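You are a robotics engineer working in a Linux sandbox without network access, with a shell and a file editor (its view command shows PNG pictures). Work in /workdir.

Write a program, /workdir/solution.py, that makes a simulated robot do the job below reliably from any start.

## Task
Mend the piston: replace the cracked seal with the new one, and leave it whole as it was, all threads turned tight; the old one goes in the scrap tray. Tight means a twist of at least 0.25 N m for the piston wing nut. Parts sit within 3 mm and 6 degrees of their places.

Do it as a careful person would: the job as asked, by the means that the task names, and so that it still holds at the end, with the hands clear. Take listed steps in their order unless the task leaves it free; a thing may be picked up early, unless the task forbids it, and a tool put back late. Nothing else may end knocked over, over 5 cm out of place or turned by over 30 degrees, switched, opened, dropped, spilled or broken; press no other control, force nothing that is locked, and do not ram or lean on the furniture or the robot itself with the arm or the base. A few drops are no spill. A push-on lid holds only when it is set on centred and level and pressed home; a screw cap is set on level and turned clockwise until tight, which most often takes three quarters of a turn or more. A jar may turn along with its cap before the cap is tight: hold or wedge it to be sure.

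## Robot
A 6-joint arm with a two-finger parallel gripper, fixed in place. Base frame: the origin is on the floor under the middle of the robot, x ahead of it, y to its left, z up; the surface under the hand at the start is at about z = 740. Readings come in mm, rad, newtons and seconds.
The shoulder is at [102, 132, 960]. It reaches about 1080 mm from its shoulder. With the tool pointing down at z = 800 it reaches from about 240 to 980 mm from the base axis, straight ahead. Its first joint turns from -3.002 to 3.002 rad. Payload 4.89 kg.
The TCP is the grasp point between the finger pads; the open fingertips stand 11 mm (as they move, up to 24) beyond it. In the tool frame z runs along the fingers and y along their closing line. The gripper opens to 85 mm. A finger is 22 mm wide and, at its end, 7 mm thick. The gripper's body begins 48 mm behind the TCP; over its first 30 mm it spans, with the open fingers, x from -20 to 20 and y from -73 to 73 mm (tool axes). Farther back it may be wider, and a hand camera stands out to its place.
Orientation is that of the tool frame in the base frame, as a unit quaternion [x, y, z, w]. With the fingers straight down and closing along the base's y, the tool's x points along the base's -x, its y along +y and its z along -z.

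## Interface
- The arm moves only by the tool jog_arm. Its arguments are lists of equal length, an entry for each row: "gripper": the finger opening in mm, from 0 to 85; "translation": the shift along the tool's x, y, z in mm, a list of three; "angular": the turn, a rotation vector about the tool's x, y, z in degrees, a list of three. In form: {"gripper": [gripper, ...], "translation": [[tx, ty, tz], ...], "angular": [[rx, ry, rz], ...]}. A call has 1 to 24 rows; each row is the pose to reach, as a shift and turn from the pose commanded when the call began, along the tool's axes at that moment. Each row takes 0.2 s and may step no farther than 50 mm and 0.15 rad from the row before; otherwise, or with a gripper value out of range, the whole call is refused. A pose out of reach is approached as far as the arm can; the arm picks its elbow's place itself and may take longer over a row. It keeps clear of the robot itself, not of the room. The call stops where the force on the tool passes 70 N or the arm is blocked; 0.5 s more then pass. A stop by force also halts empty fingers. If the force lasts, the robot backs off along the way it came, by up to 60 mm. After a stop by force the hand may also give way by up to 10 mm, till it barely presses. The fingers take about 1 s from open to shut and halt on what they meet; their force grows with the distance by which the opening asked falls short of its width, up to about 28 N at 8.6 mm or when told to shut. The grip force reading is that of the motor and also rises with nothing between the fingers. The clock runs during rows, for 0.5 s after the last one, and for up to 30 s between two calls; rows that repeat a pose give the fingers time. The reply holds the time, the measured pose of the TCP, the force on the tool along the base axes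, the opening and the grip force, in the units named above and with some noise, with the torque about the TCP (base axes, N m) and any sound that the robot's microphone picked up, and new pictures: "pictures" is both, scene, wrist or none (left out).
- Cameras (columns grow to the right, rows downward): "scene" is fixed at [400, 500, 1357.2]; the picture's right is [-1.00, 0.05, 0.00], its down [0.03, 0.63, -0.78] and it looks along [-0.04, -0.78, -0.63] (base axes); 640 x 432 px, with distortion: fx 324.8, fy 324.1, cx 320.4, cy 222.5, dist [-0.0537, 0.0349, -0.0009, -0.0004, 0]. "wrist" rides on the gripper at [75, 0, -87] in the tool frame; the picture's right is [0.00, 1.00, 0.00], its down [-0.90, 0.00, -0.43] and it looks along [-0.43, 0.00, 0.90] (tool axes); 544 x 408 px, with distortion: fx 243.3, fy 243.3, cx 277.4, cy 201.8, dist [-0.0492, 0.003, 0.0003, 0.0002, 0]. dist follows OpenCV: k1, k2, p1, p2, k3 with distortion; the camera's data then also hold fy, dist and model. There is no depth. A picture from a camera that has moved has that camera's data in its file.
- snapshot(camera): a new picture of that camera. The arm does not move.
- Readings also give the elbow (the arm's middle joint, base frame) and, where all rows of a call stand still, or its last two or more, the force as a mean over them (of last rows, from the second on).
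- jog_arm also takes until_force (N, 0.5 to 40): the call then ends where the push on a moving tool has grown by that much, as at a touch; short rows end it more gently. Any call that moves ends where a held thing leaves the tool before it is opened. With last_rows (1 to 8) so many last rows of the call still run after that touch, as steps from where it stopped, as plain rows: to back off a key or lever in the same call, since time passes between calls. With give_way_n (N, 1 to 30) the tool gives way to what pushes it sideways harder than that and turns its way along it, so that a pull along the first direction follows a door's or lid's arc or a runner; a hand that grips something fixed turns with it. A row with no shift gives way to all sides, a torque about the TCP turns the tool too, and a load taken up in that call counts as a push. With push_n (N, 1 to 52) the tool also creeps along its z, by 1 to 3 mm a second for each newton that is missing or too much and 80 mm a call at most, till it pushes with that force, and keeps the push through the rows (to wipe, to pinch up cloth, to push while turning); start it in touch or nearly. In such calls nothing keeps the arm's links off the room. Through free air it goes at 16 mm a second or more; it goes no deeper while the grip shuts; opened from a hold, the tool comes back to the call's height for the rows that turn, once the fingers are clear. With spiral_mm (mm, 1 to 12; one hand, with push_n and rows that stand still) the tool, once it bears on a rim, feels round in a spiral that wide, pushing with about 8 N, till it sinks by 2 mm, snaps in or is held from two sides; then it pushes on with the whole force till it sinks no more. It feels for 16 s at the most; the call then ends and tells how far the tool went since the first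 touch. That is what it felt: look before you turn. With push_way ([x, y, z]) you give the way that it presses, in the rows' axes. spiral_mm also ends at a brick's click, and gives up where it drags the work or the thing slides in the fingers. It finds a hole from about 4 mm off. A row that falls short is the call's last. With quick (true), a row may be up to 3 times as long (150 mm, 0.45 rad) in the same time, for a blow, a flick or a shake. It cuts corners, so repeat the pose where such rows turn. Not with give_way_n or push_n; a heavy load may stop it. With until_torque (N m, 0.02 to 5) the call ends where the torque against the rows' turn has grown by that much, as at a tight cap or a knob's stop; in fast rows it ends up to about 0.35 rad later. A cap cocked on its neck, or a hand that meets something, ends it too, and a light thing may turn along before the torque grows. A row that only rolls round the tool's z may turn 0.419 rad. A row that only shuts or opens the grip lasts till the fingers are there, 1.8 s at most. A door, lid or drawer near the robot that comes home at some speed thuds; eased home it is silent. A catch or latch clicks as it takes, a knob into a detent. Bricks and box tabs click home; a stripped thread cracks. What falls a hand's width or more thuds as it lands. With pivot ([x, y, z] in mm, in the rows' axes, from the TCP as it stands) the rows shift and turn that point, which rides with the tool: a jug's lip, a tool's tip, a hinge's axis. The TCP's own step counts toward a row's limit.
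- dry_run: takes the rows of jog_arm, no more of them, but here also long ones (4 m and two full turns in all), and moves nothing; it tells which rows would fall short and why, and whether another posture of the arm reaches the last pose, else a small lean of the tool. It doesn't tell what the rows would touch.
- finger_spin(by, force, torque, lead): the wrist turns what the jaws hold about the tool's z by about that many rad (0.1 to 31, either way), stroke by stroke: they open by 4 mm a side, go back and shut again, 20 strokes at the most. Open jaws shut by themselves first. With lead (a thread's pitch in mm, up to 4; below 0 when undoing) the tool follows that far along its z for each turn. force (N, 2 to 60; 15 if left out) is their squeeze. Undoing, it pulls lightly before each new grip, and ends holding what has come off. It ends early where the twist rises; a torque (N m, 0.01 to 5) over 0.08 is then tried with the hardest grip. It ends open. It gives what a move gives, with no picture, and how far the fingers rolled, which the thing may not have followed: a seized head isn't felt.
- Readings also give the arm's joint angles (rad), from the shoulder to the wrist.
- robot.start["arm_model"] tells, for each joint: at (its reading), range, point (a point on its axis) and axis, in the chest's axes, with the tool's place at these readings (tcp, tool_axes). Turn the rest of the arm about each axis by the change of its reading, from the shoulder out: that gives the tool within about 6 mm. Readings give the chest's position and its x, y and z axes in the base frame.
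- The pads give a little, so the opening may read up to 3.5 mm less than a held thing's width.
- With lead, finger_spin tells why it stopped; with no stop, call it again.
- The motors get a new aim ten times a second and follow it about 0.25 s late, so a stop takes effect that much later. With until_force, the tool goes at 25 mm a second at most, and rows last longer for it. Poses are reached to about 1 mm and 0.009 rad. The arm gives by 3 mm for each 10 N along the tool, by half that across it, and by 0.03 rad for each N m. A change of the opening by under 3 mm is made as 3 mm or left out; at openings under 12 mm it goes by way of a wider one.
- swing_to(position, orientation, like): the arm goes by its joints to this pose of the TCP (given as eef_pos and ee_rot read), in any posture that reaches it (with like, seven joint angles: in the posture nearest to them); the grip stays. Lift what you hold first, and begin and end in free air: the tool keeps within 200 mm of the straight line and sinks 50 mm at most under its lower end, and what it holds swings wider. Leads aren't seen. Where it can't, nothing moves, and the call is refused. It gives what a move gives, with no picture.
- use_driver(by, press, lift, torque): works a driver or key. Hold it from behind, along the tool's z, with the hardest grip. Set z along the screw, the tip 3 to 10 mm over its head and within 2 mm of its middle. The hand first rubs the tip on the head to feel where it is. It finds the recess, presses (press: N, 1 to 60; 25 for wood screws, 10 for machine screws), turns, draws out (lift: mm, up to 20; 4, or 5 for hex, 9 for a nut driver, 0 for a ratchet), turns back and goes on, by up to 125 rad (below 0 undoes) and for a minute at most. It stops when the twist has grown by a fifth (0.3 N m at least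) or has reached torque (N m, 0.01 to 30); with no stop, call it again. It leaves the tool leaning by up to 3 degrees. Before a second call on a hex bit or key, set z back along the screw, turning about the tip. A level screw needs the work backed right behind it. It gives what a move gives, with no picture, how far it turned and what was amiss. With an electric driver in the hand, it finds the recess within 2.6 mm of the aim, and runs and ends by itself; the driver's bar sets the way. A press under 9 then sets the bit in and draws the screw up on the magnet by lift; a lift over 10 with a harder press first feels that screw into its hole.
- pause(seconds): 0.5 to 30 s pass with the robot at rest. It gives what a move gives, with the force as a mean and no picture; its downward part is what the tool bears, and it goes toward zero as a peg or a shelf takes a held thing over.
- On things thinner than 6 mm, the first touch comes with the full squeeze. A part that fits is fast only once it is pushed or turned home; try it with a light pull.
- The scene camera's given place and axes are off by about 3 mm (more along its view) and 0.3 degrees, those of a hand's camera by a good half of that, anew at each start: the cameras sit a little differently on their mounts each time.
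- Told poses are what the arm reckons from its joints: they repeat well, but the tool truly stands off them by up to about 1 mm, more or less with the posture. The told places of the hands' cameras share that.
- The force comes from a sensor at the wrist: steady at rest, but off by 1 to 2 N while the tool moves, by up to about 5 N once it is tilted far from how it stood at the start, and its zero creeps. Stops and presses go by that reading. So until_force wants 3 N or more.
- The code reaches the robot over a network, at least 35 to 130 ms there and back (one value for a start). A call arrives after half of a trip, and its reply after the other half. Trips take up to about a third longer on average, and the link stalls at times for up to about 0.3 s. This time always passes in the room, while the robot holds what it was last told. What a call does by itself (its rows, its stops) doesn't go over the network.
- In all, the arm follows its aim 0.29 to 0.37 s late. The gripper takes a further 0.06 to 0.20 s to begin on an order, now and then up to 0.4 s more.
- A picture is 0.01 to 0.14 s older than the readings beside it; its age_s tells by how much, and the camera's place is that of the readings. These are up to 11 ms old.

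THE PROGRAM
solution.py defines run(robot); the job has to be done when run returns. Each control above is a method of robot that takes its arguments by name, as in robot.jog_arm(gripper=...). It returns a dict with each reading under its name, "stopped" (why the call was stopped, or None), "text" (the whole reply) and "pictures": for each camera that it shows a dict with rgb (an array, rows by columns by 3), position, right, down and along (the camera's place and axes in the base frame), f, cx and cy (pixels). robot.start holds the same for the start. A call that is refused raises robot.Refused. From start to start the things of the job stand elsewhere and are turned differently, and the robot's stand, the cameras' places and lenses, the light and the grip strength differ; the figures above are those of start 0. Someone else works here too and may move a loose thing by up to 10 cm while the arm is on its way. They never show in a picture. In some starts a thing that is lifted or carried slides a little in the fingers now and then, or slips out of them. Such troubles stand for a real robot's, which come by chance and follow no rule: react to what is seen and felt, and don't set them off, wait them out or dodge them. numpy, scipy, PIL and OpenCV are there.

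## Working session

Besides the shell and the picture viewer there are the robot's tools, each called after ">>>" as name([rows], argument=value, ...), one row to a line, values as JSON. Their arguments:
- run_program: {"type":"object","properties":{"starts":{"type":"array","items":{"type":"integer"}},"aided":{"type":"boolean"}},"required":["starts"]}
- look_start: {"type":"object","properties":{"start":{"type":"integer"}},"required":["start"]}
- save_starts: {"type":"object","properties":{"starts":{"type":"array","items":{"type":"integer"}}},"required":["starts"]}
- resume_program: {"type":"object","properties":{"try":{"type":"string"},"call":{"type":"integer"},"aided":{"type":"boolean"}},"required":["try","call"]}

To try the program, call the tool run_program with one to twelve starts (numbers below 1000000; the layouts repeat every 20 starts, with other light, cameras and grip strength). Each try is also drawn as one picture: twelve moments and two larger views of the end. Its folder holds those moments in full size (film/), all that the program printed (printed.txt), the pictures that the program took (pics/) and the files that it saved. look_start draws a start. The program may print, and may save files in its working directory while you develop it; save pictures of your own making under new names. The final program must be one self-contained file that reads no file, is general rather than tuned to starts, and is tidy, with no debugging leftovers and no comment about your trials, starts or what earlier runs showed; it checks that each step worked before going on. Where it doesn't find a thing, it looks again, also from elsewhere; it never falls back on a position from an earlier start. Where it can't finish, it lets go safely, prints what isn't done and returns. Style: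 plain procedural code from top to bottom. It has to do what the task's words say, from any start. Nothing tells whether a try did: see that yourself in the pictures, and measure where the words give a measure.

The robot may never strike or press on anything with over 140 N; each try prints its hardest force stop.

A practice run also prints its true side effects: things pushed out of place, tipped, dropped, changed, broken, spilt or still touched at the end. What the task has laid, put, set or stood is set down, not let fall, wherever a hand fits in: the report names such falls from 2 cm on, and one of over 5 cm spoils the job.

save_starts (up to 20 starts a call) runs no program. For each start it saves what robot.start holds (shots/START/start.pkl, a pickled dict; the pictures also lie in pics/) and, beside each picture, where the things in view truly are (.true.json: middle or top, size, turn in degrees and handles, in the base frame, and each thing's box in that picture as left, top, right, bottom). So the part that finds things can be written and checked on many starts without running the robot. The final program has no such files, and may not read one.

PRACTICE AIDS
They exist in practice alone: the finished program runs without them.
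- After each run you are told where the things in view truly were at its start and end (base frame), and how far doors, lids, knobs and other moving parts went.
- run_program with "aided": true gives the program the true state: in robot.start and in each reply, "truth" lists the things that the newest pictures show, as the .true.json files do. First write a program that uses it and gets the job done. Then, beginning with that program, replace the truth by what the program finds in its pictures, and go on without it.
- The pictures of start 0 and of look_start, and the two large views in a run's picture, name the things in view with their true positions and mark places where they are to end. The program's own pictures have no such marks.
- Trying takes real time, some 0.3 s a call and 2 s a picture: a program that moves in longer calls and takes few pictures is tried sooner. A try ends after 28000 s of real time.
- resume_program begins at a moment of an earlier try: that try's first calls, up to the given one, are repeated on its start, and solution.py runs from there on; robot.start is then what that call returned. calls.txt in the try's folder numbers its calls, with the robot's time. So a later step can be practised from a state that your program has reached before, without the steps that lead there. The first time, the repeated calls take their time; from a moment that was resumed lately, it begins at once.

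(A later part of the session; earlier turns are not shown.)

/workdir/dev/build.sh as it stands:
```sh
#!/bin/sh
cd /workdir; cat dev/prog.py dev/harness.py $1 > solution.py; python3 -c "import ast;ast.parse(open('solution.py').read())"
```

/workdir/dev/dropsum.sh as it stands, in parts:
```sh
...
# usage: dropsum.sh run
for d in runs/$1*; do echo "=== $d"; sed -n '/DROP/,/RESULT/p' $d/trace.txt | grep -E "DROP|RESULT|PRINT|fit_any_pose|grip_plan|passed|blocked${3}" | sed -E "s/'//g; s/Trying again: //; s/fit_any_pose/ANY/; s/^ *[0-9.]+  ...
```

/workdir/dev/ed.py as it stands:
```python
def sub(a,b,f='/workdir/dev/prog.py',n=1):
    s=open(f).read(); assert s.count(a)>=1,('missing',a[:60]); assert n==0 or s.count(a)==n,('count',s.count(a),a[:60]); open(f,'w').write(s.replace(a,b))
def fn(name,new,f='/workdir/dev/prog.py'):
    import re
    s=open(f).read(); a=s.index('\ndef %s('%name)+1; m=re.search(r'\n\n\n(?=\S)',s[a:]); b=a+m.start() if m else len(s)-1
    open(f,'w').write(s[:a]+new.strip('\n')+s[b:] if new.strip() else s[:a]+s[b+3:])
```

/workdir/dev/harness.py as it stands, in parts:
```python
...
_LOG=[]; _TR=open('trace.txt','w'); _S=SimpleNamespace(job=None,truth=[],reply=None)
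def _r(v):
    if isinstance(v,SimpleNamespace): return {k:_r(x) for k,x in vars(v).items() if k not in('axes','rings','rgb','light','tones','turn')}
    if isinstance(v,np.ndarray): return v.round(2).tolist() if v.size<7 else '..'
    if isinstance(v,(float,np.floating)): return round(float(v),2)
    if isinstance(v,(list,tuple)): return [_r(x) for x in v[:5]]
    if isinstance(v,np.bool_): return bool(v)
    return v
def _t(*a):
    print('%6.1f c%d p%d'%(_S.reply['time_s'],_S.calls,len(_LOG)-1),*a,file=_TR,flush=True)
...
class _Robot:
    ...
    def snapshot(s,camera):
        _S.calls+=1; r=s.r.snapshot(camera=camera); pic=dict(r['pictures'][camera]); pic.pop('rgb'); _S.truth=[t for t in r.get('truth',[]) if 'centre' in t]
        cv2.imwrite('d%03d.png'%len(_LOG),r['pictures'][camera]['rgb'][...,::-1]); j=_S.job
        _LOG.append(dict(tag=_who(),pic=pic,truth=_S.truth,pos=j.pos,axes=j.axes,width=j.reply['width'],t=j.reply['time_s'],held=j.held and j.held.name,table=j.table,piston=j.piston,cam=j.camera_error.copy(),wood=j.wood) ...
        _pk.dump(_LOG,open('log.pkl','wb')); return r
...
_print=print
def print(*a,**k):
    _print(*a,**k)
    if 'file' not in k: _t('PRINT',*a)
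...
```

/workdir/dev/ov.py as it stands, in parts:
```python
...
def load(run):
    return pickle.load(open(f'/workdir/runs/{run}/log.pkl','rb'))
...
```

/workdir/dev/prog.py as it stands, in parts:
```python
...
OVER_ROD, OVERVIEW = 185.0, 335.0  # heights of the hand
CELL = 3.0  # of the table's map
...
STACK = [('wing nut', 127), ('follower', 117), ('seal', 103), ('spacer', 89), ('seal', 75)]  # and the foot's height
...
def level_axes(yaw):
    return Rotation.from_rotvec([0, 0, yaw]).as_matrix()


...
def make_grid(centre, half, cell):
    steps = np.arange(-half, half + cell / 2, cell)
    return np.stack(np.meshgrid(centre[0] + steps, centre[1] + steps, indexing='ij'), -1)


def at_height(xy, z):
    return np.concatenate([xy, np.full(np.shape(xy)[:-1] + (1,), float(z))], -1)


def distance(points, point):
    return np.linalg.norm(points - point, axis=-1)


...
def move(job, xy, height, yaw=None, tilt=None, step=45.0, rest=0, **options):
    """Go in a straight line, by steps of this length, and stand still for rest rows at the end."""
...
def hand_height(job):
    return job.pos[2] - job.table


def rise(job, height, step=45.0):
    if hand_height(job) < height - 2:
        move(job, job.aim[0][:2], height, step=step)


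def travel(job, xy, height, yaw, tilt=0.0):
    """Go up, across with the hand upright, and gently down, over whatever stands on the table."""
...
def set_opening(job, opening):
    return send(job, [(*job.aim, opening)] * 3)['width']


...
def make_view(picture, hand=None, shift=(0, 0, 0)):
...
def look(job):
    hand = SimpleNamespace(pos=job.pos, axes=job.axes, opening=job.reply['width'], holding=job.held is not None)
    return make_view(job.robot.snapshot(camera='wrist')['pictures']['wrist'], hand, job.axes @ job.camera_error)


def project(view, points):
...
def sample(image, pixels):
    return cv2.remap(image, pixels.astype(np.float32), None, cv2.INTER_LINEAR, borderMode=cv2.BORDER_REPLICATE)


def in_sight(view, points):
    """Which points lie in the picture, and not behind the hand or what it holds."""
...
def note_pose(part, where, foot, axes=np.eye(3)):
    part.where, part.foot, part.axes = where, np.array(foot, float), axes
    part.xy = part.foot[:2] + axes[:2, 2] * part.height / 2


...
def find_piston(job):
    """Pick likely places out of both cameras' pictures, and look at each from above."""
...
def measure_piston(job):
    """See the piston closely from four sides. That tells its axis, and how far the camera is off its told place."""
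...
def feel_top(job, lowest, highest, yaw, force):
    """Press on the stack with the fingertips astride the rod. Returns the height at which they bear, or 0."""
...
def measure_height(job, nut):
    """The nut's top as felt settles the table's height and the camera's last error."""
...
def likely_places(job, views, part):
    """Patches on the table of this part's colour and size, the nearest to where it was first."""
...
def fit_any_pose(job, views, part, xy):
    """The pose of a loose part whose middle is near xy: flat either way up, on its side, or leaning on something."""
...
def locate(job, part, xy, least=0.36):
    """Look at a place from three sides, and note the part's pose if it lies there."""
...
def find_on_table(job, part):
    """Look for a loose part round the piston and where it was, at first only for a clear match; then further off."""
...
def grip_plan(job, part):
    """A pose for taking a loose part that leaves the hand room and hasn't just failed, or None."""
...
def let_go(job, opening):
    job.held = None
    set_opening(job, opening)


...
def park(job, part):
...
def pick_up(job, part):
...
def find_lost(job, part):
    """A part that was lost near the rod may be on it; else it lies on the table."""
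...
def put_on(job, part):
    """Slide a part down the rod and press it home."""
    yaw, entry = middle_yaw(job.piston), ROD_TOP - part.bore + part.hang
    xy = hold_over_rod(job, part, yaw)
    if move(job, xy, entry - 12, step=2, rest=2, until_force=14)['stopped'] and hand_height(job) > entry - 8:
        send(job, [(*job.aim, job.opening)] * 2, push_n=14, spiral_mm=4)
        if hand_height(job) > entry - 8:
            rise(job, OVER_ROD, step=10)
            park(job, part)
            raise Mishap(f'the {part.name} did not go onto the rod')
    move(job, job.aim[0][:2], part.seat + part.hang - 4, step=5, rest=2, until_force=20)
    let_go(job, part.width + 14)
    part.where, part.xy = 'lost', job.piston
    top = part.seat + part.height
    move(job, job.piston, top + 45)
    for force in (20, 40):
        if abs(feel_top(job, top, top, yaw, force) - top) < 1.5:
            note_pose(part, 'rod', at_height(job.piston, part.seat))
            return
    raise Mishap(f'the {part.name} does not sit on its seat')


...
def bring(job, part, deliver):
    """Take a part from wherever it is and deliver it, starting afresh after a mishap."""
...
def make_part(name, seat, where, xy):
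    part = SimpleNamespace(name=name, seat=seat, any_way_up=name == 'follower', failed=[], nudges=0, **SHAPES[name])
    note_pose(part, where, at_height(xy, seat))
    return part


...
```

View /workdir/a.png

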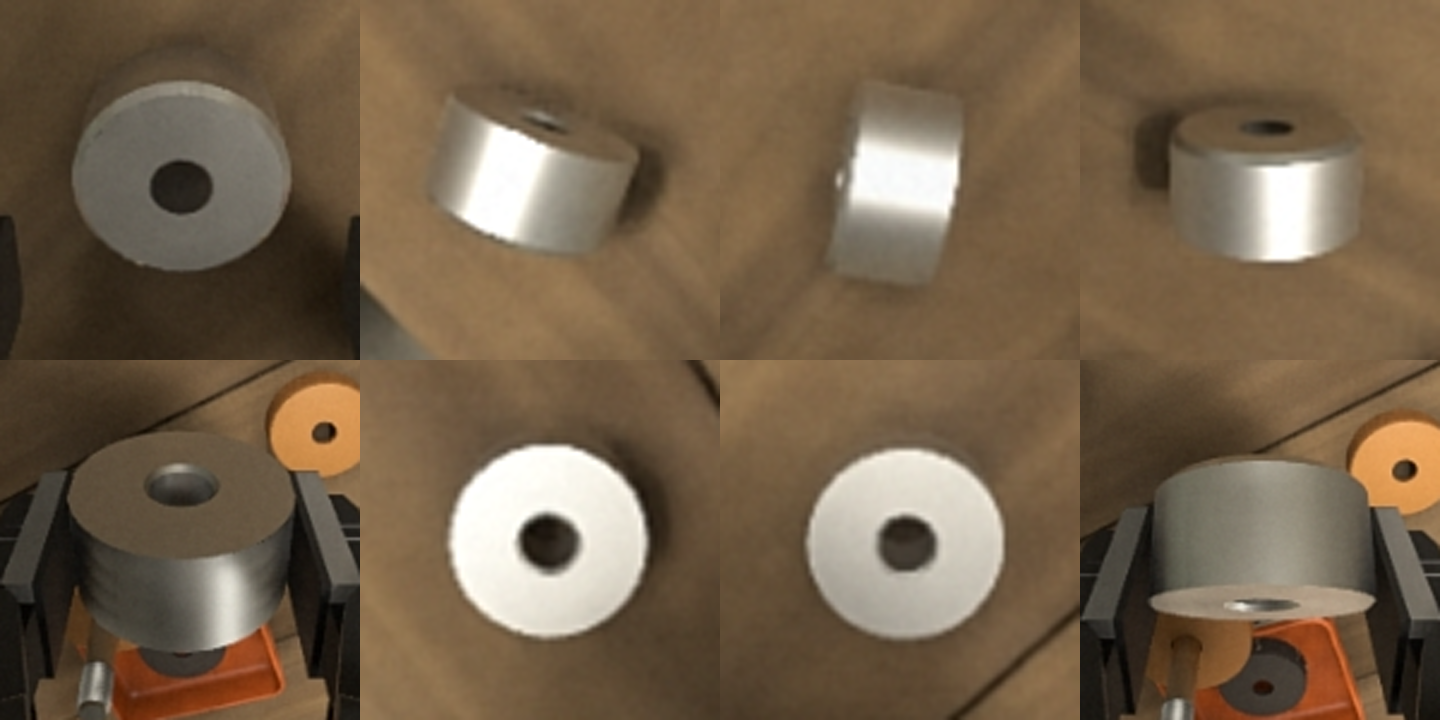

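```bash
cd /workdir; dev/build.sh; tail -3 solution.py; sed -n 1,60p dev/anyset.py; cat dev/t_any.py
```

```text
_run=run
def run(robot):
    _run(_Robot(robot)); _print('calls',_S.calls,'pics',len(_LOG),'t',_S.reply['time_s'])
# cases of fit_any_pose in the drop runs: (run, pic, name, colour, xy, truth)
import sys,re,glob,os; sys.path.insert(0,'/workdir/dev')
from ov import *
N={'wing nut':'piston wing nut','follower':'brass follower','spacer':'piston spacer','seal':'seal'}
def cases(pattern):
    out=[]
    for d in sorted(glob.glob('/workdir/runs/'+pattern)):
        run=os.path.basename(d); L=load(run); colour={}; last=None
        for l in open(d+'/trace.txt'):
            m=re.search(r'DROP (wing nut|\w+) (\w+)',l)
            if m: colour[m[1]]=m[2]
            m=re.search(r'p(\d+) fit_any_pose (wing nut|\w+) \[([-\d.]+), ([-\d.]+)\] q',l)
            if not m: continue
            i=int(m[1]); name=m[2]; xy=np.array([float(m[3]),float(m[4])])
            ts=[t for j in range(max(i-6,0),i+1) for t in L[j]['truth'] if t['name'].endswith(N[name]) and distance(np.array(t['centre'][:2]),xy)<30]
            t=ts[-1] if ts else None
            col=colour.get(name,SHAPES[name]['colour'])
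            if t and 'cracked' in t['name']: col='black'
            if last and last[0]==name and distance(last[1],xy)<7 and (last[2] and last[2]['tilt'])==(t and t['tilt']) and last[3]>=1: continue
            last=(name,xy,t,(last[3]+1) if last and last[0]==name and distance(last[1],xy)<7 else 0)
            out.append((run,i,name,col,xy,t))
    return out
if __name__=='__main__':
    for c in cases(sys.argv[1]): print(c[:4],c[4].round(),c[5] and (c[5]['name'],c[5]['tilt'],c[5]['centre'][2]))
import sys,time; sys.path.insert(0,'/workdir/dev')
from anyset import *
from multiprocessing import Pool
def one(c):
    run,i,name,colour,xy,t=c; L=load(run); part=make_part(name,0,'lost',np.zeros(2)); part.colour=colour
    vs=[view_of(run,j,L,L[i]['cam'])[0] for j in (i-2,i-1,i)]; job=job_of(L[i],L); job.table=L[i]['table']; job.wood=L[i]['wood']
    t0=time.process_time(); f=fit_any_pose(job,vs,part,xy); lean=np.degrees(np.arccos(f.axes[2,2])); mid=f.place+f.axes[:,2]*part.height/2
    if t and t['centre'][2]>800: t=None
    gap=f.place[2]+(corners(part)@f.axes[2]).min()-job.table
    bad=t and min(abs(lean-t['tilt']),abs(lean-180+t['tilt']) if name=='follower' else 99)>12
    return '%s:%d %s %s q%.2f c%.2f l%d/%s gap%.0f %s %.0fs %s'%(run[9:],i,name,colour[:2],f.quality,f.colour,lean,t and t['tilt'],gap,(mid-t['centre']).round().astype(int) if t else '',time.process_time()-t0,'BAD' if bad else '')
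if __name__=='__main__':
    cv2.setNumThreads(1)
    C=[c for c in cases(sys.argv[1]) if len(sys.argv)<3 or c[2] in sys.argv[2:]]
    seen={}; D=[]
    for c in C:
        k=(c[0],c[2],c[3],c[5] and c[5]['tilt']); seen[k]=seen.get(k,0)+1
        if seen[k]<=3: D.append(c)
    print('\n'.join(Pool(2).map(one,D,1)))
```

>>> run_program(starts=[116], aided=true)

```text
start 116: the program ran to its end; ended at 689 s after 353 calls; force stops 0; side effects: none; picture: runs/037_start116/film.png
truly, at the start (base frame, mm): seal middle [735.0, -87.0, 747.0], turned 72.0 degrees; piston spacer middle [750.0, -200.0, 841.0], turned -90.0 degrees; seal middle [750.0, -200.0, 850.0], turned -90.0 degrees; brass follower middle [750.0, -200.0, 862.0], turned -90.0 degrees; piston wing nut middle [750.0, -200.0, 878.0], turned -90.0 degrees; cracked seal middle [750.0, -200.0, 822.0], turned -90.0 degrees; scrap top [772.0, -376.0, 744.0], turned -114.0 degrees
truly, at the end (base frame, mm): seal middle [751.0, -200.0, 822.0], turned 75.0 degrees; piston spacer middle [750.0, -200.0, 841.0], turned -69.0 degrees; seal middle [750.0, -200.0, 850.0], turned -124.0 degrees; brass follower middle [750.0, -200.0, 862.0], turned -89.0 degrees; piston wing nut middle [750.0, -200.0, 878.0], turned 90.0 degrees; cracked seal middle [774.0, -375.0, 751.0], turned -123.0 degrees; scrap top [772.0, -376.0, 744.0], turned -114.0 degrees; scrap tray middle [772.0, -376.0, 753.0], turned -114.0 degrees; pump piston leaflet middle [1052.0, -271.0, 873.0], turned -94.0 degrees; lettered back board middle [775.0, -642.0, 794.0], turned 0.0 degrees; sloping side board middle [775.0, -680.0, 785.0], turned 0.0 degrees; board holder middle [775.0, -680.0, 754.0], turned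 0.0 degrees; post knob middle [620.0, -645.0, 753.0], turned -90.0 degrees; sloping side board middle [775.0, -718.0, 785.0], turned 0.0 degrees
Trying again: the spacer is no longer where it was.
The piston is mended.
calls 353 pics 50 t 688.6
```

```bash
cd /workdir; cp dev/prog.py solution.py; d=$(ls -d runs/*start116 | tail -1); cat $d/printed.txt; grep " jog " $d/trace.txt | cut -c1-190
```

```text
Trying again: the spacer is no longer where it was.
The piston is mended.
calls 353 pics 50 t 688.6
  28.0 c19 p7    jog feel_top<find_on_rod<measure_height [749.6, -200.4, 901.3] [0.4, 0.8, 1.9] 0.02 18.4 stopped in row 10: the force on the tool changed by as much  []
 201.8 c98 p14    jog set_down<park [641.5, -221.3, 764.9] [-0.1, 0.4, 0.3] 0.03 23.6 stopped in row 8: the force on the tool changed by as much a []
 227.3 c113 p16    jog set_down<park [659.4, -136.3, 763.5] [-0.1, 1.1, 1.4] 0.02 41.6 stopped in row 8: the force on the tool changed by as much a []
 255.1 c130 p19    jog set_down<park [686.4, -293.7, 761.6] [0.2, 0.8, 1.1] 0.03 55.3 stopped in row 8: the force on the tool changed by as much a []
 283.2 c145 p21    jog set_down<park [819.6, -113.4, 762.9] [0.0, 0.6, 1.2] 0.03 45.2 stopped in row 8: the force on the tool changed by as much a []
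 320.5 c163 p24    jog set_down<scrap [773.3, -375.7, 765.2] [-0.2, 1.0, 1.9] 0.03 55.3 stopped in row 8: the force on the tool changed by as much a []
 360.6 c187 p27    jog feel_top<put_on [749.7, -200.5, 852.4] [0.2, 0.2, 2.2] 0.01 18.1 stopped in row 13: the force on the tool changed by as much  []
 434.1 c229 p36    jog feel_top<put_on [750.2, -200.4, 876.5] [-0.6, 0.1, 2.1] 0.02 18.4 stopped in row 14: the force on the tool changed by as much  []
 471.0 c251 p38    jog feel_top<put_on [750.2, -200.8, 880.7] [-0.5, 0.6, 2.8] 0.01 18.1 stopped in row 13: the force on the tool changed by as much  []
 507.1 c273 p40    jog feel_top<put_on [749.8, -200.7, 890.5] [-0.5, 0.4, 2.0] 0.03 18.1 stopped in row 14: the force on the tool changed by as much  []
 532.1 c288 p42    jog start_thread<screw_on [749.5, -201.0, 901.6] [0.0, 0.8, 0.7] 0.02 23.6 stopped in row 6: the force on the tool changed by as much a []
 641.5 c326 p42    jog screw_on [749.6, -200.8, 890.7] [0.1, 0.2, 0.6] -0.17 23.6 stopped in row 9: the torque grew by the amount asked; the c []
 659.8 c336 p43    jog feel_top<find_on_rod<screw_on [749.7, -200.1, 901.4] [-0.2, 0.4, 1.3] 0.03 17.7 stopped in row 16: the force on the tool changed by as much  []
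```

```bash
cd /workdir; cmp solution.py dev/prog.py && echo clean; python3 - <<'E'
def seg(d):
    t0=0;out=[];cur=[]
    for l in open(d+'/calls.txt'):
        p=l.split()
        if not p or not p[0].isdigit(): continue
        n,t=int(p[0]),float(p[1])
        if 'snapshot' in l: out.append((n,cur)); cur=[]
        else: cur.append(round(t-t0,1))
        t0=t
    return out
a=seg('runs/030_start116'); b=seg('runs/037_start116')
print([len(c) for n,c in a]); print([len(c) for n,c in b])
for i,(n,c) in enumerate(a):
    if len(c)>3: print(i,n-len(c),c if len(c)<20 else c[:16]+['...']+c[-14:])
E
```

```text
clean
[0, 0, 1, 1, 1, 1, 1, 2, 7, 1, 2, 1, 1, 1, 59, 6, 7, 6, 2, 6, 6, 7, 6, 2, 7, 6, 4, 5, 19, 5, 15, 5, 15, 5, 15, 5, 53, 7, 1, 2, 1, 1, 1]
[0, 0, 1, 1, 1, 1, 1, 2, 7, 1, 2, 1, 1, 1, 59, 6, 7, 6, 2, 6, 6, 7, 6, 2, 7, 6, 4, 5, 15, 4, 1, 2, 1, 1, 1, 3, 5, 15, 5, 15, 5, 15, 5, 46, 7, 1, 2, 1, 1, 1]
8 16 [2.4, 2.3, 1.8, 2.5, 0.9, 1.5, 2.3]
14 35 [4.4, 3.1, 1.3, 2.1, 1.3, 1.9, 0.9, 5.9, 1.3, 3.7, 0.8, 3.7, 1.3, 3.5, 0.9, 3.7, '...', 3.3, 0.9, 3.7, 1.3, 3.5, 0.9, 3.7, 1.3, 3.5, 0.9, 3.7, 1.3, 1.0, 4.4]
15 95 [1.0, 5.7, 1.6, 2.2, 1.7, 1.1]
16 102 [2.0, 1.3, 1.3, 2.5, 1.9, 1.9, 1.7]
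17 110 [1.1, 5.7, 1.7, 2.2, 1.5, 1.1]
19 120 [1.7, 0.9, 3.1, 1.9, 2.3, 1.6]
20 127 [1.0, 5.8, 1.7, 2.1, 1.7, 1.1]
21 134 [1.6, 1.2, 1.5, 3.6, 1.9, 2.7, 1.6]
22 142 [1.4, 5.8, 1.6, 2.2, 1.7, 1.1]
24 152 [1.7, 0.9, 4.2, 2.1, 3.1, 0.9, 3.9]
25 160 [5.1, 5.7, 1.8, 2.3, 1.5, 1.1]
26 167 [1.7, 1.3, 2.1, 5.4]
27 172 [2.5, 1.7, 1.3, 1.3, 1.1]
28 178 [1.2, 1.3, 2.9, 1.7, 2.1, 0.9, 0.9, 2.0, 1.4, 0.9, 1.2, 1.6, 4.7, 2.6, 0.9, 3.0, 1.1, 1.5, 5.3]
29 198 [2.5, 1.9, 1.3, 1.3, 1.5]
30 204 [1.2, 1.1, 2.9, 2.9, 2.5, 1.1, 0.9, 1.9, 1.1, 3.2, 0.9, 2.3, 0.9, 1.5, 5.4]
31 220 [2.5, 1.7, 1.3, 1.3, 1.5]
32 226 [1.3, 1.3, 2.9, 1.9, 2.1, 1.0, 0.9, 2.1, 1.0, 3.3, 0.9, 2.0, 1.0, 1.3, 5.3]
33 242 [2.5, 1.9, 1.3, 1.3, 1.3]
34 248 [1.1, 1.1, 2.9, 1.7, 2.1, 0.9, 0.9, 1.9, 1.1, 3.3, 0.9, 1.9, 0.9, 1.3, 5.3]
35 264 [2.6, 1.7, 1.3, 1.3, 3.9]
36 270 [1.2, 1.1, 1.7, 5.5, 1.3, 3.7, 0.9, 3.9, 3.7, 0.9, 4.2, 3.7, 0.9, 3.7, 3.7, 0.9, '...', 0.9, 2.9, 1.5, 1.5, 1.5, 1.5, 1.5, 1.5, 1.5, 1.5, 1.5, 1.9, 1.1, 2.6]
37 324 [2.5, 2.1, 1.4, 3.9, 0.9, 1.3, 2.3]
```

```bash
cd /workdir; sed -n '177,194p' runs/037_start116/calls.txt | awk '{printf "%s:%.1f ",$1,$2-t; t=$2}'; echo; sed -n '176,197p' runs/030_start116/calls.txt | awk '{printf "%s:%.1f ",$1,$2-t; t=$2}'; cat > solution.py <<'E'
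import cv2
def run(robot):
    s=robot.start
    print(s['time_s'],s['eef_pos'],s['contact_force'],s['width'],s['stopped'],[l for l in s['text'].split('\n') if 'heard' in l])
    for cam in ('wrist','scene'):
        r=robot.snapshot(camera=cam); cv2.imwrite('z_%s.png'%cam,r['pictures'][cam]['rgb'][...,::-1])
        print([(t['centre'],t['tilt']) for t in r['truth'] if t['name']=='seal'])
E
```

```text
177:341.8 178:1.2 179:1.3 180:2.9 181:3.1 182:2.1 183:0.9 184:0.8 185:2.1 186:1.2 187:3.2 188:0.9 189:2.3 190:1.0 191:1.5 192:5.4 193:0.0 194:2.4 
176:342.1 177:0.0 178:1.2 179:1.3 180:2.9 181:1.7 182:2.1 183:0.9 184:0.9 185:2.0 186:1.4 187:0.9 188:1.2 189:1.6 190:4.7 191:2.6 192:0.9 193:3.0 194:1.1 195:1.5 196:5.3 197:0.1 
```

>>> resume_program(try="030_start116", call=181, aided=true)

```text
start 116: the program ran to its end; ended at 349 s after 2 calls; force stops 0; side effects: pp leather0 is still touched; picture: runs/038_start116/film.png
truly, at the start (base frame, mm): seal middle [735.0, -87.0, 747.0], turned 72.0 degrees; piston spacer middle [750.0, -200.0, 841.0], turned -90.0 degrees; seal middle [750.0, -200.0, 850.0], turned -90.0 degrees; brass follower middle [750.0, -200.0, 862.0], turned -90.0 degrees; piston wing nut middle [750.0, -200.0, 878.0], turned -90.0 degrees; cracked seal middle [750.0, -200.0, 822.0], turned -90.0 degrees; scrap top [772.0, -376.0, 744.0], turned -114.0 degrees
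truly, at the end (base frame, mm): seal middle [750.0, -200.0, 855.0], turned 73.0 degrees; piston spacer middle [819.0, -113.0, 752.0], turned -60.0 degrees; seal middle [687.0, -293.0, 747.0], turned -98.0 degrees; brass follower middle [658.0, -140.0, 745.0], turned -99.0 degrees; piston wing nut middle [643.0, -222.0, 751.0], turned -33.0 degrees; cracked seal middle [774.0, -375.0, 751.0], turned -124.0 degrees; scrap top [772.0, -376.0, 744.0], turned -114.0 degrees; scrap tray middle [772.0, -376.0, 753.0], turned -114.0 degrees; pump piston leaflet middle [1052.0, -271.0, 873.0], turned -94.0 degrees; lettered back board middle [775.0, -642.0, 794.0], turned 0.0 degrees
349.2 [750.3, -201.3, 866.4] [-2.4, 0.5, -4.9] 54.3 stopped in row 6: the force on the tool changed by as much as was asked; the commanded pose now lies on the row's line, as far along as the tool got []
[([750.0, -200.0, 855.0], 3), ([687.0, -293.0, 747.0], 0)]
[([750.0, -200.0, 855.0], 3), ([687.0, -293.0, 747.0], 0)]
```

>>> resume_program(try="030_start116", call=187, aided=true)

```text
start 116: the program ran to its end; ended at 357 s after 2 calls; force stops 0; side effects: pp leather0 is still touched; picture: runs/039_start116/film.png
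truly, at the start (base frame, mm): seal middle [735.0, -87.0, 747.0], turned 72.0 degrees; piston spacer middle [750.0, -200.0, 841.0], turned -90.0 degrees; seal middle [750.0, -200.0, 850.0], turned -90.0 degrees; brass follower middle [750.0, -200.0, 862.0], turned -90.0 degrees; piston wing nut middle [750.0, -200.0, 878.0], turned -90.0 degrees; cracked seal middle [750.0, -200.0, 822.0], turned -90.0 degrees; scrap top [772.0, -376.0, 744.0], turned -114.0 degrees
truly, at the end (base frame, mm): seal middle [750.0, -200.0, 852.0], turned 78.0 degrees; piston spacer middle [819.0, -113.0, 752.0], turned -60.0 degrees; seal middle [687.0, -293.0, 747.0], turned -98.0 degrees; brass follower middle [658.0, -140.0, 745.0], turned -99.0 degrees; piston wing nut middle [643.0, -222.0, 751.0], turned -33.0 degrees; cracked seal middle [774.0, -375.0, 751.0], turned -124.0 degrees; scrap top [772.0, -376.0, 744.0], turned -114.0 degrees; scrap tray middle [772.0, -376.0, 753.0], turned -114.0 degrees; pump piston leaflet middle [1052.0, -271.0, 873.0], turned -94.0 degrees; lettered back board middle [775.0, -642.0, 794.0], turned 0.0 degrees
357.4 [745.7, -209.1, 880.6] [-13.2, -21.6, -0.6] 30.0 None []
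[([750.0, -200.0, 852.0], 8), ([687.0, -293.0, 747.0], 0)]
[([750.0, -200.0, 852.0], 8), ([687.0, -293.0, 747.0], 0)]
```

```bash
cd /workdir; cp dev/prog.py solution.py
```

```text
(no output)
```

```bash
cd /workdir; python3 - <<'E'
import sys; sys.path.insert(0,'dev')
from ed import *
sub("""    let_go(job, part.width + 14)
    part.where, part.xy = 'lost', job.piston
    top = part.seat + part.height
    move(job, job.piston, top + 45)
    for force in (20, 40):
        if abs(feel_top(job, top, top, yaw, force) - top) < 1.5:
""","""    top = part.seat + part.height
    highest = max(hand_height(job) - part.hang + part.height, top)  # it may have caught on the rod
    let_go(job, part.width + 14)
    part.where, part.xy = 'lost', job.piston
    move(job, job.piston, highest + 45)
    for force in (20, 40):
        if abs(feel_top(job, top, highest, yaw, force) - top) < 1.5:
""")
E
grep -h "fit_any_pose spacer" runs/0*/trace.txt | sed -E 's/.*q ([0-9.]+) m ([0-9.]+) lean ([0-9]+) ERR (.*)/q\1 m\2 lean\3 \4/' | awk '{print $2,$3,$NF}' | tr '\n' ';'; echo; grep "RESULT.*spacer" runs/0*/trace.txt | cut -c1-140; cat dev/ov.py dev/base.py | head -60
```

```text
c749 p177 90);c770 p184 90);c791 p191 90);c812 p198 90);c833 p205 90);c854 p212 90);c875 p219 90);c896 p226 90);c917 p233 90);c938 p240 90);c959 p247 90);c980 p254 90);c1001 p261 90);c1022 p268 90);c717 p168 None;c738 p175 None;c759 p182 None;c780 p189 None;c801 p196 None;c822 p203 None;c843 p210 None;c864 p217 None;c885 p224 None;c906 p231 None;c927 p238 None;c948 p245 None;c969 p252 None;c990 p259 None;c886 p240 None;c892 p243 None;c927 p251 None;c962 p259 None;c997 p267 None;c1032 p275 None;c1067 p283 None;c1102 p291 None;c1137 p299 None;c1172 p307 None;c1207 p315 None;c1242 p323 None;c1277 p331 None;c1311 p339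 None;c584 p158 90);c618 p166 None;c652 p174 90);c686 p182 0);m0.81 lean2 0);m0.81 lean2 0);m0.81 lean2 0);m0.82 lean1 0);m0.8 lean4 0);m0.82 lean1 0);m0.81 lean2 0);m0.81 lean2 0);m0.71 lean3 0);m0.66 lean91 90);m0.36 lean117 None;m0.72 lean0 0);m0.73 lean1 0);m0.73 lean86 None;m0.8 lean86 None;m0.8 lean86 None;m0.79 lean87 None;m0.79 lean88 None;m0.54 lean92 None;m0.73 lean0 None;m0.78 lean2 0);m0.74 lean1 0);m0.8 lean2 0);m0.78 lean1 0);m0.77 lean2 0);m0.76 lean1 0);m0.71 lean91 90);m0.58 lean107 90);m0.78 lean3 0);m0.74 lean1 0);m0.78 lean1 0);m0.41 lean91 0);m0.76 lean5 0);m0.72 lean1 0);m0.71 lean1 0);m0.76 lean0 0);m0.73 lean1 0);
runs/020_start10/trace.txt:1945.2 c1028 p269 RESULT GIVEUP spacer the spacer could not be handled
runs/020_start14/trace.txt:1829.7 c996 p260 RESULT GIVEUP spacer the spacer could not be handled
runs/020_start8/trace.txt:1323.7 c703 p185 RESULT spacer steel piston spacer 0 0.5
runs/023_start10/trace.txt:1497.0 c649 p158 RESULT GIVEUP spacer the spacer could not be handled
runs/023_start14/trace.txt: 637.8 c307 p57 RESULT spacer steel (0, np.float64(0.9))
runs/023_start18/trace.txt: 785.5 c364 p65 RESULT GIVEUP spacer the spacer could not be handled
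runs/023_start3/trace.txt: 686.3 c330 p61 RESULT spacer steel (0, np.float64(0.6))
runs/023_start3/trace.txt:1206.4 c577 p116 RESULT spacer steel None
runs/024_start10/trace.txt: 814.7 c362 p71 RESULT spacer steel tray [739.28, -163.97] (0, np.float64(0.8))
runs/024_start10/trace.txt:1068.3 c477 p97 RESULT spacer steel tray [741.01, -164.37] (0, np.float64(0.7))
runs/024_start13/trace.txt: 893.6 c442 p90 RESULT spacer steel tray [742.65, -360.99] (0, np.float64(0.9))
runs/024_start13/trace.txt:1381.1 c677 p136 RESULT spacer steel tray [742.83, -361.38] (0, np.float64(0.8))
import sys,pickle,numpy as np,cv2
sys.path.insert(0,'/workdir/dev')
from prog import *
def load(run):
    return pickle.load(open(f'/workdir/runs/{run}/log.pkl','rb'))
def view_of(run,i,L=None,cam=None):
    L=L or load(run); e=L[i]; pic=dict(e['pic']); pic['rgb']=cv2.imread(f'/workdir/runs/{run}/d{i:03d}.png')[...,::-1]
    hand=SimpleNamespace(pos=e['pos'],axes=e['axes'],opening=e['width'],holding=e['held'] is not None)
    return make_view(pic,hand,e['axes']@(L[-1]['cam'] if cam is None else cam)),pic['rgb'],e
def crop(view,rgb,centre,pts=None,half=45,s=6):
    c=project(view,np.array(centre,float)); x0,y0=(c-half).astype(int)
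    im=cv2.warpAffine(np.ascontiguousarray(rgb[...,::-1]),np.array([[s,0,-x0*s],[0,s,-y0*s]],float),(2*half*s,2*half*s),flags=cv2.INTER_CUBIC)
    if pts is not None:
        for p in project(view,pts): cv2.circle(im,tuple(((p-[x0,y0])*s).round().astype(int).tolist()),1,(255,0,0),-1)
    return im
def job_of(e,L):
    tr=[t for x in L for t in x['truth'] if t['name']=='scrap tray'][0]
    return SimpleNamespace(table=740.0,wood=L[-1]['wood'],piston=L[-1]['piston'],parts=[],
        tray=SimpleNamespace(xy=np.array(tr['centre'][:2]),axes=level_axes(np.radians(tr['yaw']))[:2,:2]))
def drawn(view,rgb,part,fit,size=300):
    o=part_outlines(part,(view.position-fit.place)@fit.axes,fit.axes[2])[0][0]@fit.axes.T+fit.place
    c=fit.place+fit.axes[:,2]*part.height/2; h=int(9500/distance(view.position,c))
    return cv2.resize(crop(view,rgb,c,o,half=h,s=max(2,round(size/2/h))),(size,size),interpolation=cv2.INTER_AREA)
import numpy as np, cv2, time
from scipy.spatial.transform import Rotation as Rot

class S: pass

def down(yaw, tilt=0.0):
    """Tool frame with the fingers down, the camera side toward `yaw`."""
    c, s = np.cos(yaw), np.sin(yaw)
    R = np.array([[c, s, 0], [s, -c, 0], [0, 0, -1.0]])
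    return R @ Rot.from_rotvec([0, tilt, 0]).as_matrix()

def pose(r):
    return np.array(r['eef_pos'], float), Rot.from_quat(r['ee_rot']).as_matrix()

def show(tag, r):
    print(tag, 't', r['time_s'], 'p', r['eef_pos'], 'F', r['contact_force'], 'T', r['wrist_torque'], 'w', r['width'], 'g', r['grasp_force'], 'stop', (r['stopped'] or '')[:60])

def go(robot, p, R=None, grip=None, step=45, hold=0, **kw):
    p0, R0 = pose(S.r)
    if R is None: R = R0
    if grip is not None: S.grip = grip
    d = R0.T @ (np.array(p, float) - p0)
    rv = Rot.from_matrix(R0.T @ R).as_rotvec()
    n = max(1, int(np.ceil(max(np.linalg.norm(d) / step, np.linalg.norm(rv) / 0.14))))
    if n + hold > 24:
        go(robot, (p0 + p) / 2, R0 @ Rot.from_rotvec(rv / 2).as_matrix(), step=step)
        return go(robot, p, R, step=step, hold=hold, **kw)
    f = [min(1, (i + 1) / n) for i in range(n + hold)]
    kw.setdefault('pictures', 'none')
    S.r = robot.jog_arm(gripper=[S.grip] * len(f), translation=[(d * k).tolist() for k in f], angular=[np.degrees(rv * k).tolist() for k in f], **kw)
    return S.r

def tr(r, names=None):
    for t in r.get('truth', []):
        if 'centre' in t and t['name'] in (names or ['seal','piston spacer','brass follower','piston wing nut','cracked seal']):
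            print('    ', t['name'], t['centre'], t['yaw'], t['tilt'], t['foot_top_z'])
```

```bash
cd /workdir; cat > dev/ends.py <<'E'

_FLIP=np.diag([1.,-1,-1])
def _mend(job):
    global drag
    find_piston(job); measure_piston(job)
    stack=[make_part(name,seat,'rod',job.piston) for name,seat in STACK]
    nut,new_seal=stack[0],make_part('seal',0,'lost',job.piston)
    job.parts=stack+[new_seal]; measure_height(job,nut); find_on_table(job,new_seal)
    for p in stack[:4]: bring(job,p,park)
    part=stack[3]; real_drag=drag
    def truth():
        return [t for t in _S.truth if 'spacer' in t['name']][0]
    def flip():
        note_pose(part,'table',part.foot+part.axes[:,2]*part.height,part.axes@_FLIP)
    def case(axis):
        _LOG[-1]['case']=dict(axis=axis,foot=part.foot.copy(),axes=part.axes.copy(),t=truth())
        _t('CASE',truth()['tilt'],'agree',_r(axis@part.axes[:,2]))
    def close(axis):
        plan=grip_plan(job,part)
        if plan:
            set_opening(job,58); travel(job,plan.xy,plan.height+45,plan.yaw,plan.tilt); look(job)
            _LOG[-1]['close']=dict(axis=axis,foot=part.foot.copy(),axes=part.axes.copy()); _pk.dump(_LOG,open('log.pkl','wb'))
    for n in range(6):
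        try:
            if part.where=='lost': find_lost(job,part)
            if part.where!='table': bring(job,part,park)
            if abs(part.axes[2,2])<0.9: bring(job,part,park)
            locate(job,part,part.xy); up=1 if truth()['tilt']<90 else -1
            case(np.array([0,0,up]))
            if part.axes[2,2]>0: flip()
            close(np.array([0,0,up]))
            drag=real_drag if n%3==2 else (lambda *a:None)
            pick_up(job,part); rel=-up*part.held_axes[:,2]
            _lg=let_go
            def spy(j,o): _S.axis=j.axes@rel; _lg(j,o)
            globals()['let_go']=spy
            try: park(job,part)
            finally: globals()['let_go']=_lg
            _t('AFTER','drag' if n%3==2 else 'plain',truth()['tilt'],truth()['centre'],_r(part.xy))
            if abs(part.axes[2,2])<0.5:
                want=-up*_S.axis
                part.axes_seen=part.axes; keep=part.foot.copy()
                note_pose(part,'lost',at_height(part.xy,0)); locate(job,part,part.xy); case(_S.axis)
                close(_S.axis); flip(); close(_S.axis)
                if part.axes[:,2]@want<0: flip()
                pick_up(job,part); park(job,part); _t('FLAT',truth()['tilt'])
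        except Mishap as e:
            _t('MISHAP',e); rise(job,OVER_ROD,step=15)
def print(*a,**k):
    if 'file' in k: _print(*a,**k)
    else: _t('PRINT',*a)
E
dev/build.sh dev/ends.py
cat > dev/raw.py <<'E'
import sys,json; sys.path.insert(0,'/workdir/dev')
from ov import *
def raw_view(run,n,opening=70):
    pic=json.load(open(f'/workdir/runs/{run}/pics/{n:03d}_wrist.json')); pic['rgb']=cv2.imread(f'/workdir/runs/{run}/pics/{n:03d}_wrist.png')[...,::-1]
    cam=np.array([pic['right'],pic['down'],pic['along']]).T
    axes=cam@np.linalg.inv(np.array([[0,1,0],[-.903,0,-.43],[-.43,0,.903]]).T)
    hand=SimpleNamespace(pos=np.array(pic['position'])-axes@[75,0,-87],axes=axes,opening=opening,holding=False)
    return make_view(pic,hand),pic['rgb']
if __name__=='__main__':
    run='030_start58243'
    job=SimpleNamespace(table=740.,piston=np.array([600.,-200]),parts=[],tray=SimpleNamespace(xy=np.array([707.,-224]),axes=level_axes(np.radians(-101))[:2,:2]))
    vs=[raw_view(run,n)[0] for n in (300,302,305)]; near=at_height(make_grid(job.piston,150,5),740)
    job.wood=np.median(np.vstack([sample(v.tones,project(v,near))[in_sight(v,near)] for v in vs]),0)
    job.grid=make_grid(job.piston,360,CELL); job.tabletop=job.grid[...,0]>400
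    part=make_part('spacer',0,'lost',np.array([520.,-120])); old=make_part('seal',0,'lost',np.array([520.,-120])); old.colour='black'
    for ns in [(248,250,252),(274,276,278),(307,309,312),(314,317,319),(321,323,326),(329,331,333),(346,348,350),(353,355,366),(404,406,408),(410,412,414),(416,418,420)]:
        vs=[raw_view(run,n)[0] for n in ns]; xy=vs[1].hand.pos[:2]
        for pl in likely_places(job,vs,part):
            if distance(pl,xy)<60:
                f=fit_any_pose(job,vs,part,pl); g=fit_any_pose(job,vs,old,pl)
                print(ns,pl,'q%.2f c%.2f m%.2f lean %d'%(f.quality,f.colour,f.merit,np.degrees(np.arccos(f.axes[2,2]))),'| as old seal m%.2f'%g.merit)
E
timeout 550 python3 dev/raw.py
```

```text
(248, 250, 252) [ 462. -305.] q0.32 c0.86 m0.50 lean 93 | as old seal m0.20
(274, 276, 278) [ 525. -122.] q0.59 c1.00 m0.77 lean 179 | as old seal m0.34
(314, 317, 319) [ 705. -224.] q0.30 c0.46 m0.43 lean 157 | as old seal m0.72
(321, 323, 326) [870. -44.] q0.27 c1.00 m0.45 lean 103 | as old seal m0.20
(346, 348, 350) [ 600. -230.] q0.17 c0.13 m0.21 lean 90 | as old seal m0.20
(353, 355, 366) [ 711. -224.] q0.36 c0.45 m0.50 lean 165 | as old seal m0.49
(404, 406, 408) [ 726. -224.] q0.30 c0.35 m0.40 lean 161 | as old seal m0.71
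(416, 418, 420) [870. -44.] q0.19 c0.89 m0.37 lean 89 | as old seal m0.16
```

>>> run_program(starts=[58243,202,207,216], aided=true)

```text
start 58243: the program crashed; ended at 693 s after 348 calls; force stops 0; side effects: none; picture: runs/040_start58243/film.png
truly, at the start (base frame, mm): seal middle [524.0, -94.0, 747.0], turned -144.0 degrees; seal middle [600.0, -200.0, 850.0], turned -90.0 degrees; brass follower middle [600.0, -200.0, 862.0], turned -90.0 degrees; piston wing nut middle [600.0, -200.0, 878.0], turned -90.0 degrees; cracked seal middle [600.0, -200.0, 822.0], turned -90.0 degrees; scrap top [707.0, -224.0, 744.0], turned -101.0 degrees; scrap tray middle [707.0, -224.0, 753.0], turned -101.0 degrees
truly, at the end (base frame, mm): 
Traceback (most recent call last):
  File "solution.py", line 1233, in run
    _run(_Robot(robot)); _print('calls',_S.calls,'pics',len(_LOG),'t',_S.reply['time_s'])
    ~~~~^^^^^^^^^^^^^^^
  File "solution.py", line 1157, in run
    mend(job)
    ~~~~^^^^^
  File "solution.py", line 1226, in mend
    _S.job=job; _mend(job)
                ~~~~~^^^^^
  File "solution.py", line 1261, in _mend
    locate(job,part,part.xy); up=1 if truth()['tilt']<90 else -1
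                                      ~~~~~^^
  File "solution.py", line 1245, in truth
    return [t for t in _S.truth if 'spacer' in t['name']][0]
           ~~~~~~~~~~~~~~~~~~~~~~~~~~~~~~~~~~~~~~~~~~~~~~^^^
IndexError: list index out of range

start 202: the program crashed; ended at 472 s after 228 calls; force stops 0; side effects: none; picture: runs/040_start202/film.png
truly, at the start (base frame, mm): seal middle [713.0, 49.0, 747.0], turned -22.0 degrees; piston spacer middle [800.0, -150.0, 841.0], turned -90.0 degrees; seal middle [800.0, -150.0, 850.0], turned -90.0 degrees; brass follower middle [800.0, -150.0, 862.0], turned -90.0 degrees; piston wing nut middle [800.0, -150.0, 878.0], turned -90.0 degrees; cracked seal middle [800.0, -150.0, 822.0], turned -90.0 degrees; scrap top [863.0, -308.0, 744.0], turned -112.0 degrees
truly, at the end (base frame, mm): 
Traceback (most recent call last):
  File "solution.py", line 1233, in run
    _run(_Robot(robot)); _print('calls',_S.calls,'pics',len(_LOG),'t',_S.reply['time_s'])
    ~~~~^^^^^^^^^^^^^^^
  File "solution.py", line 1157, in run
    mend(job)
    ~~~~^^^^^
  File "solution.py", line 1226, in mend
    _S.job=job; _mend(job)
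                ~~~~~^^^^^
  File "solution.py", line 1279, in _mend
    pick_up(job,part); park(job,part); _t('FLAT',truth()['tilt'])
                                                 ~~~~~^^
  File "solution.py", line 1245, in truth
    return [t for t in _S.truth if 'spacer' in t['name']][0]
           ~~~~~~~~~~~~~~~~~~~~~~~~~~~~~~~~~~~~~~~~~~~~~~^^^
IndexError: list index out of range

start 207: the program ran to its end; ended at 1532 s after 768 calls; force stops 0; side effects: none; picture: runs/040_start207/film.png
truly, at the start (base frame, mm): seal middle [554.0, 57.0, 747.0], turned 23.0 degrees; piston spacer middle [600.0, -50.0, 841.0], turned -90.0 degrees; seal middle [600.0, -50.0, 850.0], turned -90.0 degrees; brass follower middle [600.0, -50.0, 862.0], turned -90.0 degrees; piston wing nut middle [600.0, -50.0, 878.0], turned -90.0 degrees; cracked seal middle [600.0, -50.0, 822.0], turned -90.0 degrees; scrap top [694.0, -229.0, 744.0], turned -57.0 degrees
truly, at the end (base frame, mm): seal middle [554.0, 57.0, 747.0], turned 23.0 degrees; piston spacer middle [551.0, -152.0, 752.0], turned -21.0 degrees; seal middle [642.0, 52.0, 747.0], turned -46.0 degrees; brass follower middle [478.0, 14.0, 745.0], turned -65.0 degrees; piston wing nut middle [492.0, -71.0, 751.0], turned -23.0 degrees; cracked seal middle [600.0, -50.0, 822.0], turned -90.0 degrees; scrap top [694.0, -229.0, 744.0], turned -57.0 degrees; scrap tray middle [694.0, -229.0, 753.0], turned -57.0 degrees; pump piston leaflet middle [912.0, -80.0, 873.0], turned -93.0 degrees; lettered back board middle [625.0, -492.0, 794.0], turned 0.0 degrees; post knob middle [470.0, -495.0, 753.0], turned -90.0 degrees
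calls 768 pics 166 t 1532.1

start 216: the program crashed; ended at 1271 s after 563 calls; force stops 0; side effects: none; picture: runs/040_start216/film.png
truly, at the start (base frame, mm): seal middle [735.0, -86.0, 747.0], turned 72.0 degrees; piston spacer middle [750.0, -200.0, 841.0], turned -90.0 degrees; seal middle [750.0, -200.0, 850.0], turned -90.0 degrees; brass follower middle [750.0, -200.0, 862.0], turned -90.0 degrees; piston wing nut middle [750.0, -200.0, 878.0], turned -90.0 degrees; cracked seal middle [750.0, -200.0, 822.0], turned -90.0 degrees; scrap top [772.0, -376.0, 744.0], turned -114.0 degrees
truly, at the end (base frame, mm): 
Traceback (most recent call last):
  File "solution.py", line 1233, in run
    _run(_Robot(robot)); _print('calls',_S.calls,'pics',len(_LOG),'t',_S.reply['time_s'])
    ~~~~^^^^^^^^^^^^^^^
  File "solution.py", line 1157, in run
    mend(job)
    ~~~~^^^^^
  File "solution.py", line 1226, in mend
    _S.job=job; _mend(job)
                ~~~~~^^^^^
  File "solution.py", line 1279, in _mend
    pick_up(job,part); park(job,part); _t('FLAT',truth()['tilt'])
                                                 ~~~~~^^
  File "solution.py", line 1245, in truth
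    return [t for t in _S.truth if 'spacer' in t['name']][0]
           ~~~~~~~~~~~~~~~~~~~~~~~~~~~~~~~~~~~~~~~~~~~~~~^^^
IndexError: list index out of range
```

```bash
cd /workdir; cp dev/prog.py solution.py; for d in $(ls -d runs/040_*); do echo == $d; grep -E "CASE|AFTER|FLAT|MISHAP|PRINT" $d/trace.txt | sed -E 's/^ *[0-9.]+ c[0-9]+ //' | cut -c1-70 | tr '\n' ';'; echo; done
```

```text
== runs/040_start202
p24 CASE 0 agree 1.0;p29 AFTER plain 90 [840.0, -51.0, 762.0] [839.53, -53.04];p32 CASE 90 agree -0.99;
== runs/040_start207
p16 PRINT Trying again: the follower slipped out of the fingers.;p32 CASE 0 agree 1.0;p37 AFTER plain 90 [461.0, -149.0, 762.0] [459.53, -148.47];p40 CASE 90 agree 0.98;p46 FLAT 180;p49 CASE 180 agree 1.0;p54 AFTER plain 90 [467.0, -141.0, 762.0] [467.8, -140.99];p57 CASE 90 agree -0.98;p63 FLAT 0;p66 CASE 0 agree 1.0;p71 AFTER drag 90 [486.0, -152.0, 762.0] [487.36, -152.98];p74 CASE 90 agree 0.98;p76 MISHAP the spacer slipped out of the fingers;p85 CASE 0 agree 1.0;p90 AFTER plain 90 [558.0, -145.0, 762.0] [557.52, -143.56];p93 CASE 90 agree 0.99;p95 MISHAP the fingers did not close on the spacer;p106 PRINT Trying again: the spacer slipped out of the fingers.;p116 PRINT Trying again: the spacer slipped out of the fingers.;p134 CASE 0 agree 1.0;p139 AFTER plain 90 [551.0, -143.0, 762.0] [551.34, -140.51];p142 CASE 90 agree -0.99;p148 FLAT 180;p151 CASE 180 agree 1.0;p156 AFTER drag 90 [550.0, -167.0, 762.0] [549.49, -167.39];p159 CASE 90 agree 0.98;p165 FLAT 0;p165 PRINT The piston is mended.;
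== runs/040_start216
p24 CASE 0 agree 1.0;p29 AFTER plain 90 [816.0, -117.0, 762.0] [815.96, -116.68];p32 CASE 90 agree 0.98;p38 FLAT 180;p41 CASE 180 agree 1.0;p46 AFTER plain 90 [819.0, -120.0, 762.0] [819.58, -118.23];p49 CASE 90 agree 0.97;p55 FLAT 0;p58 CASE 0 agree 1.0;p63 AFTER drag 90 [824.0, -96.0, 762.0] [825.04, -94.15];p66 CASE 90 agree -0.97;p72 FLAT 180;p75 CASE 180 agree 1.0;p80 AFTER plain 90 [822.0, -119.0, 762.0] [822.68, -117.72];p83 CASE 90 agree -0.98;p89 FLAT 0;p92 CASE 0 agree 1.0;p97 AFTER plain 90 [816.0, -117.0, 762.0] [815.93, -115.71];p100 CASE 90 agree -0.97;
== runs/040_start58243
p24 CASE 0 agree 1.0;p25 MISHAP the spacer slipped out of the fingers;p34 CASE 0 agree 1.0;p35 MISHAP the fingers did not close on the spacer;p44 CASE 0 agree 1.0;p49 AFTER drag 90 [465.0, -314.0, 762.0] [464.78, -313.67];p52 CASE 90 agree -0.9;p58 FLAT 180;p61 CASE 180 agree 1.0;p62 MISHAP the spacer slipped out of the fingers;
```

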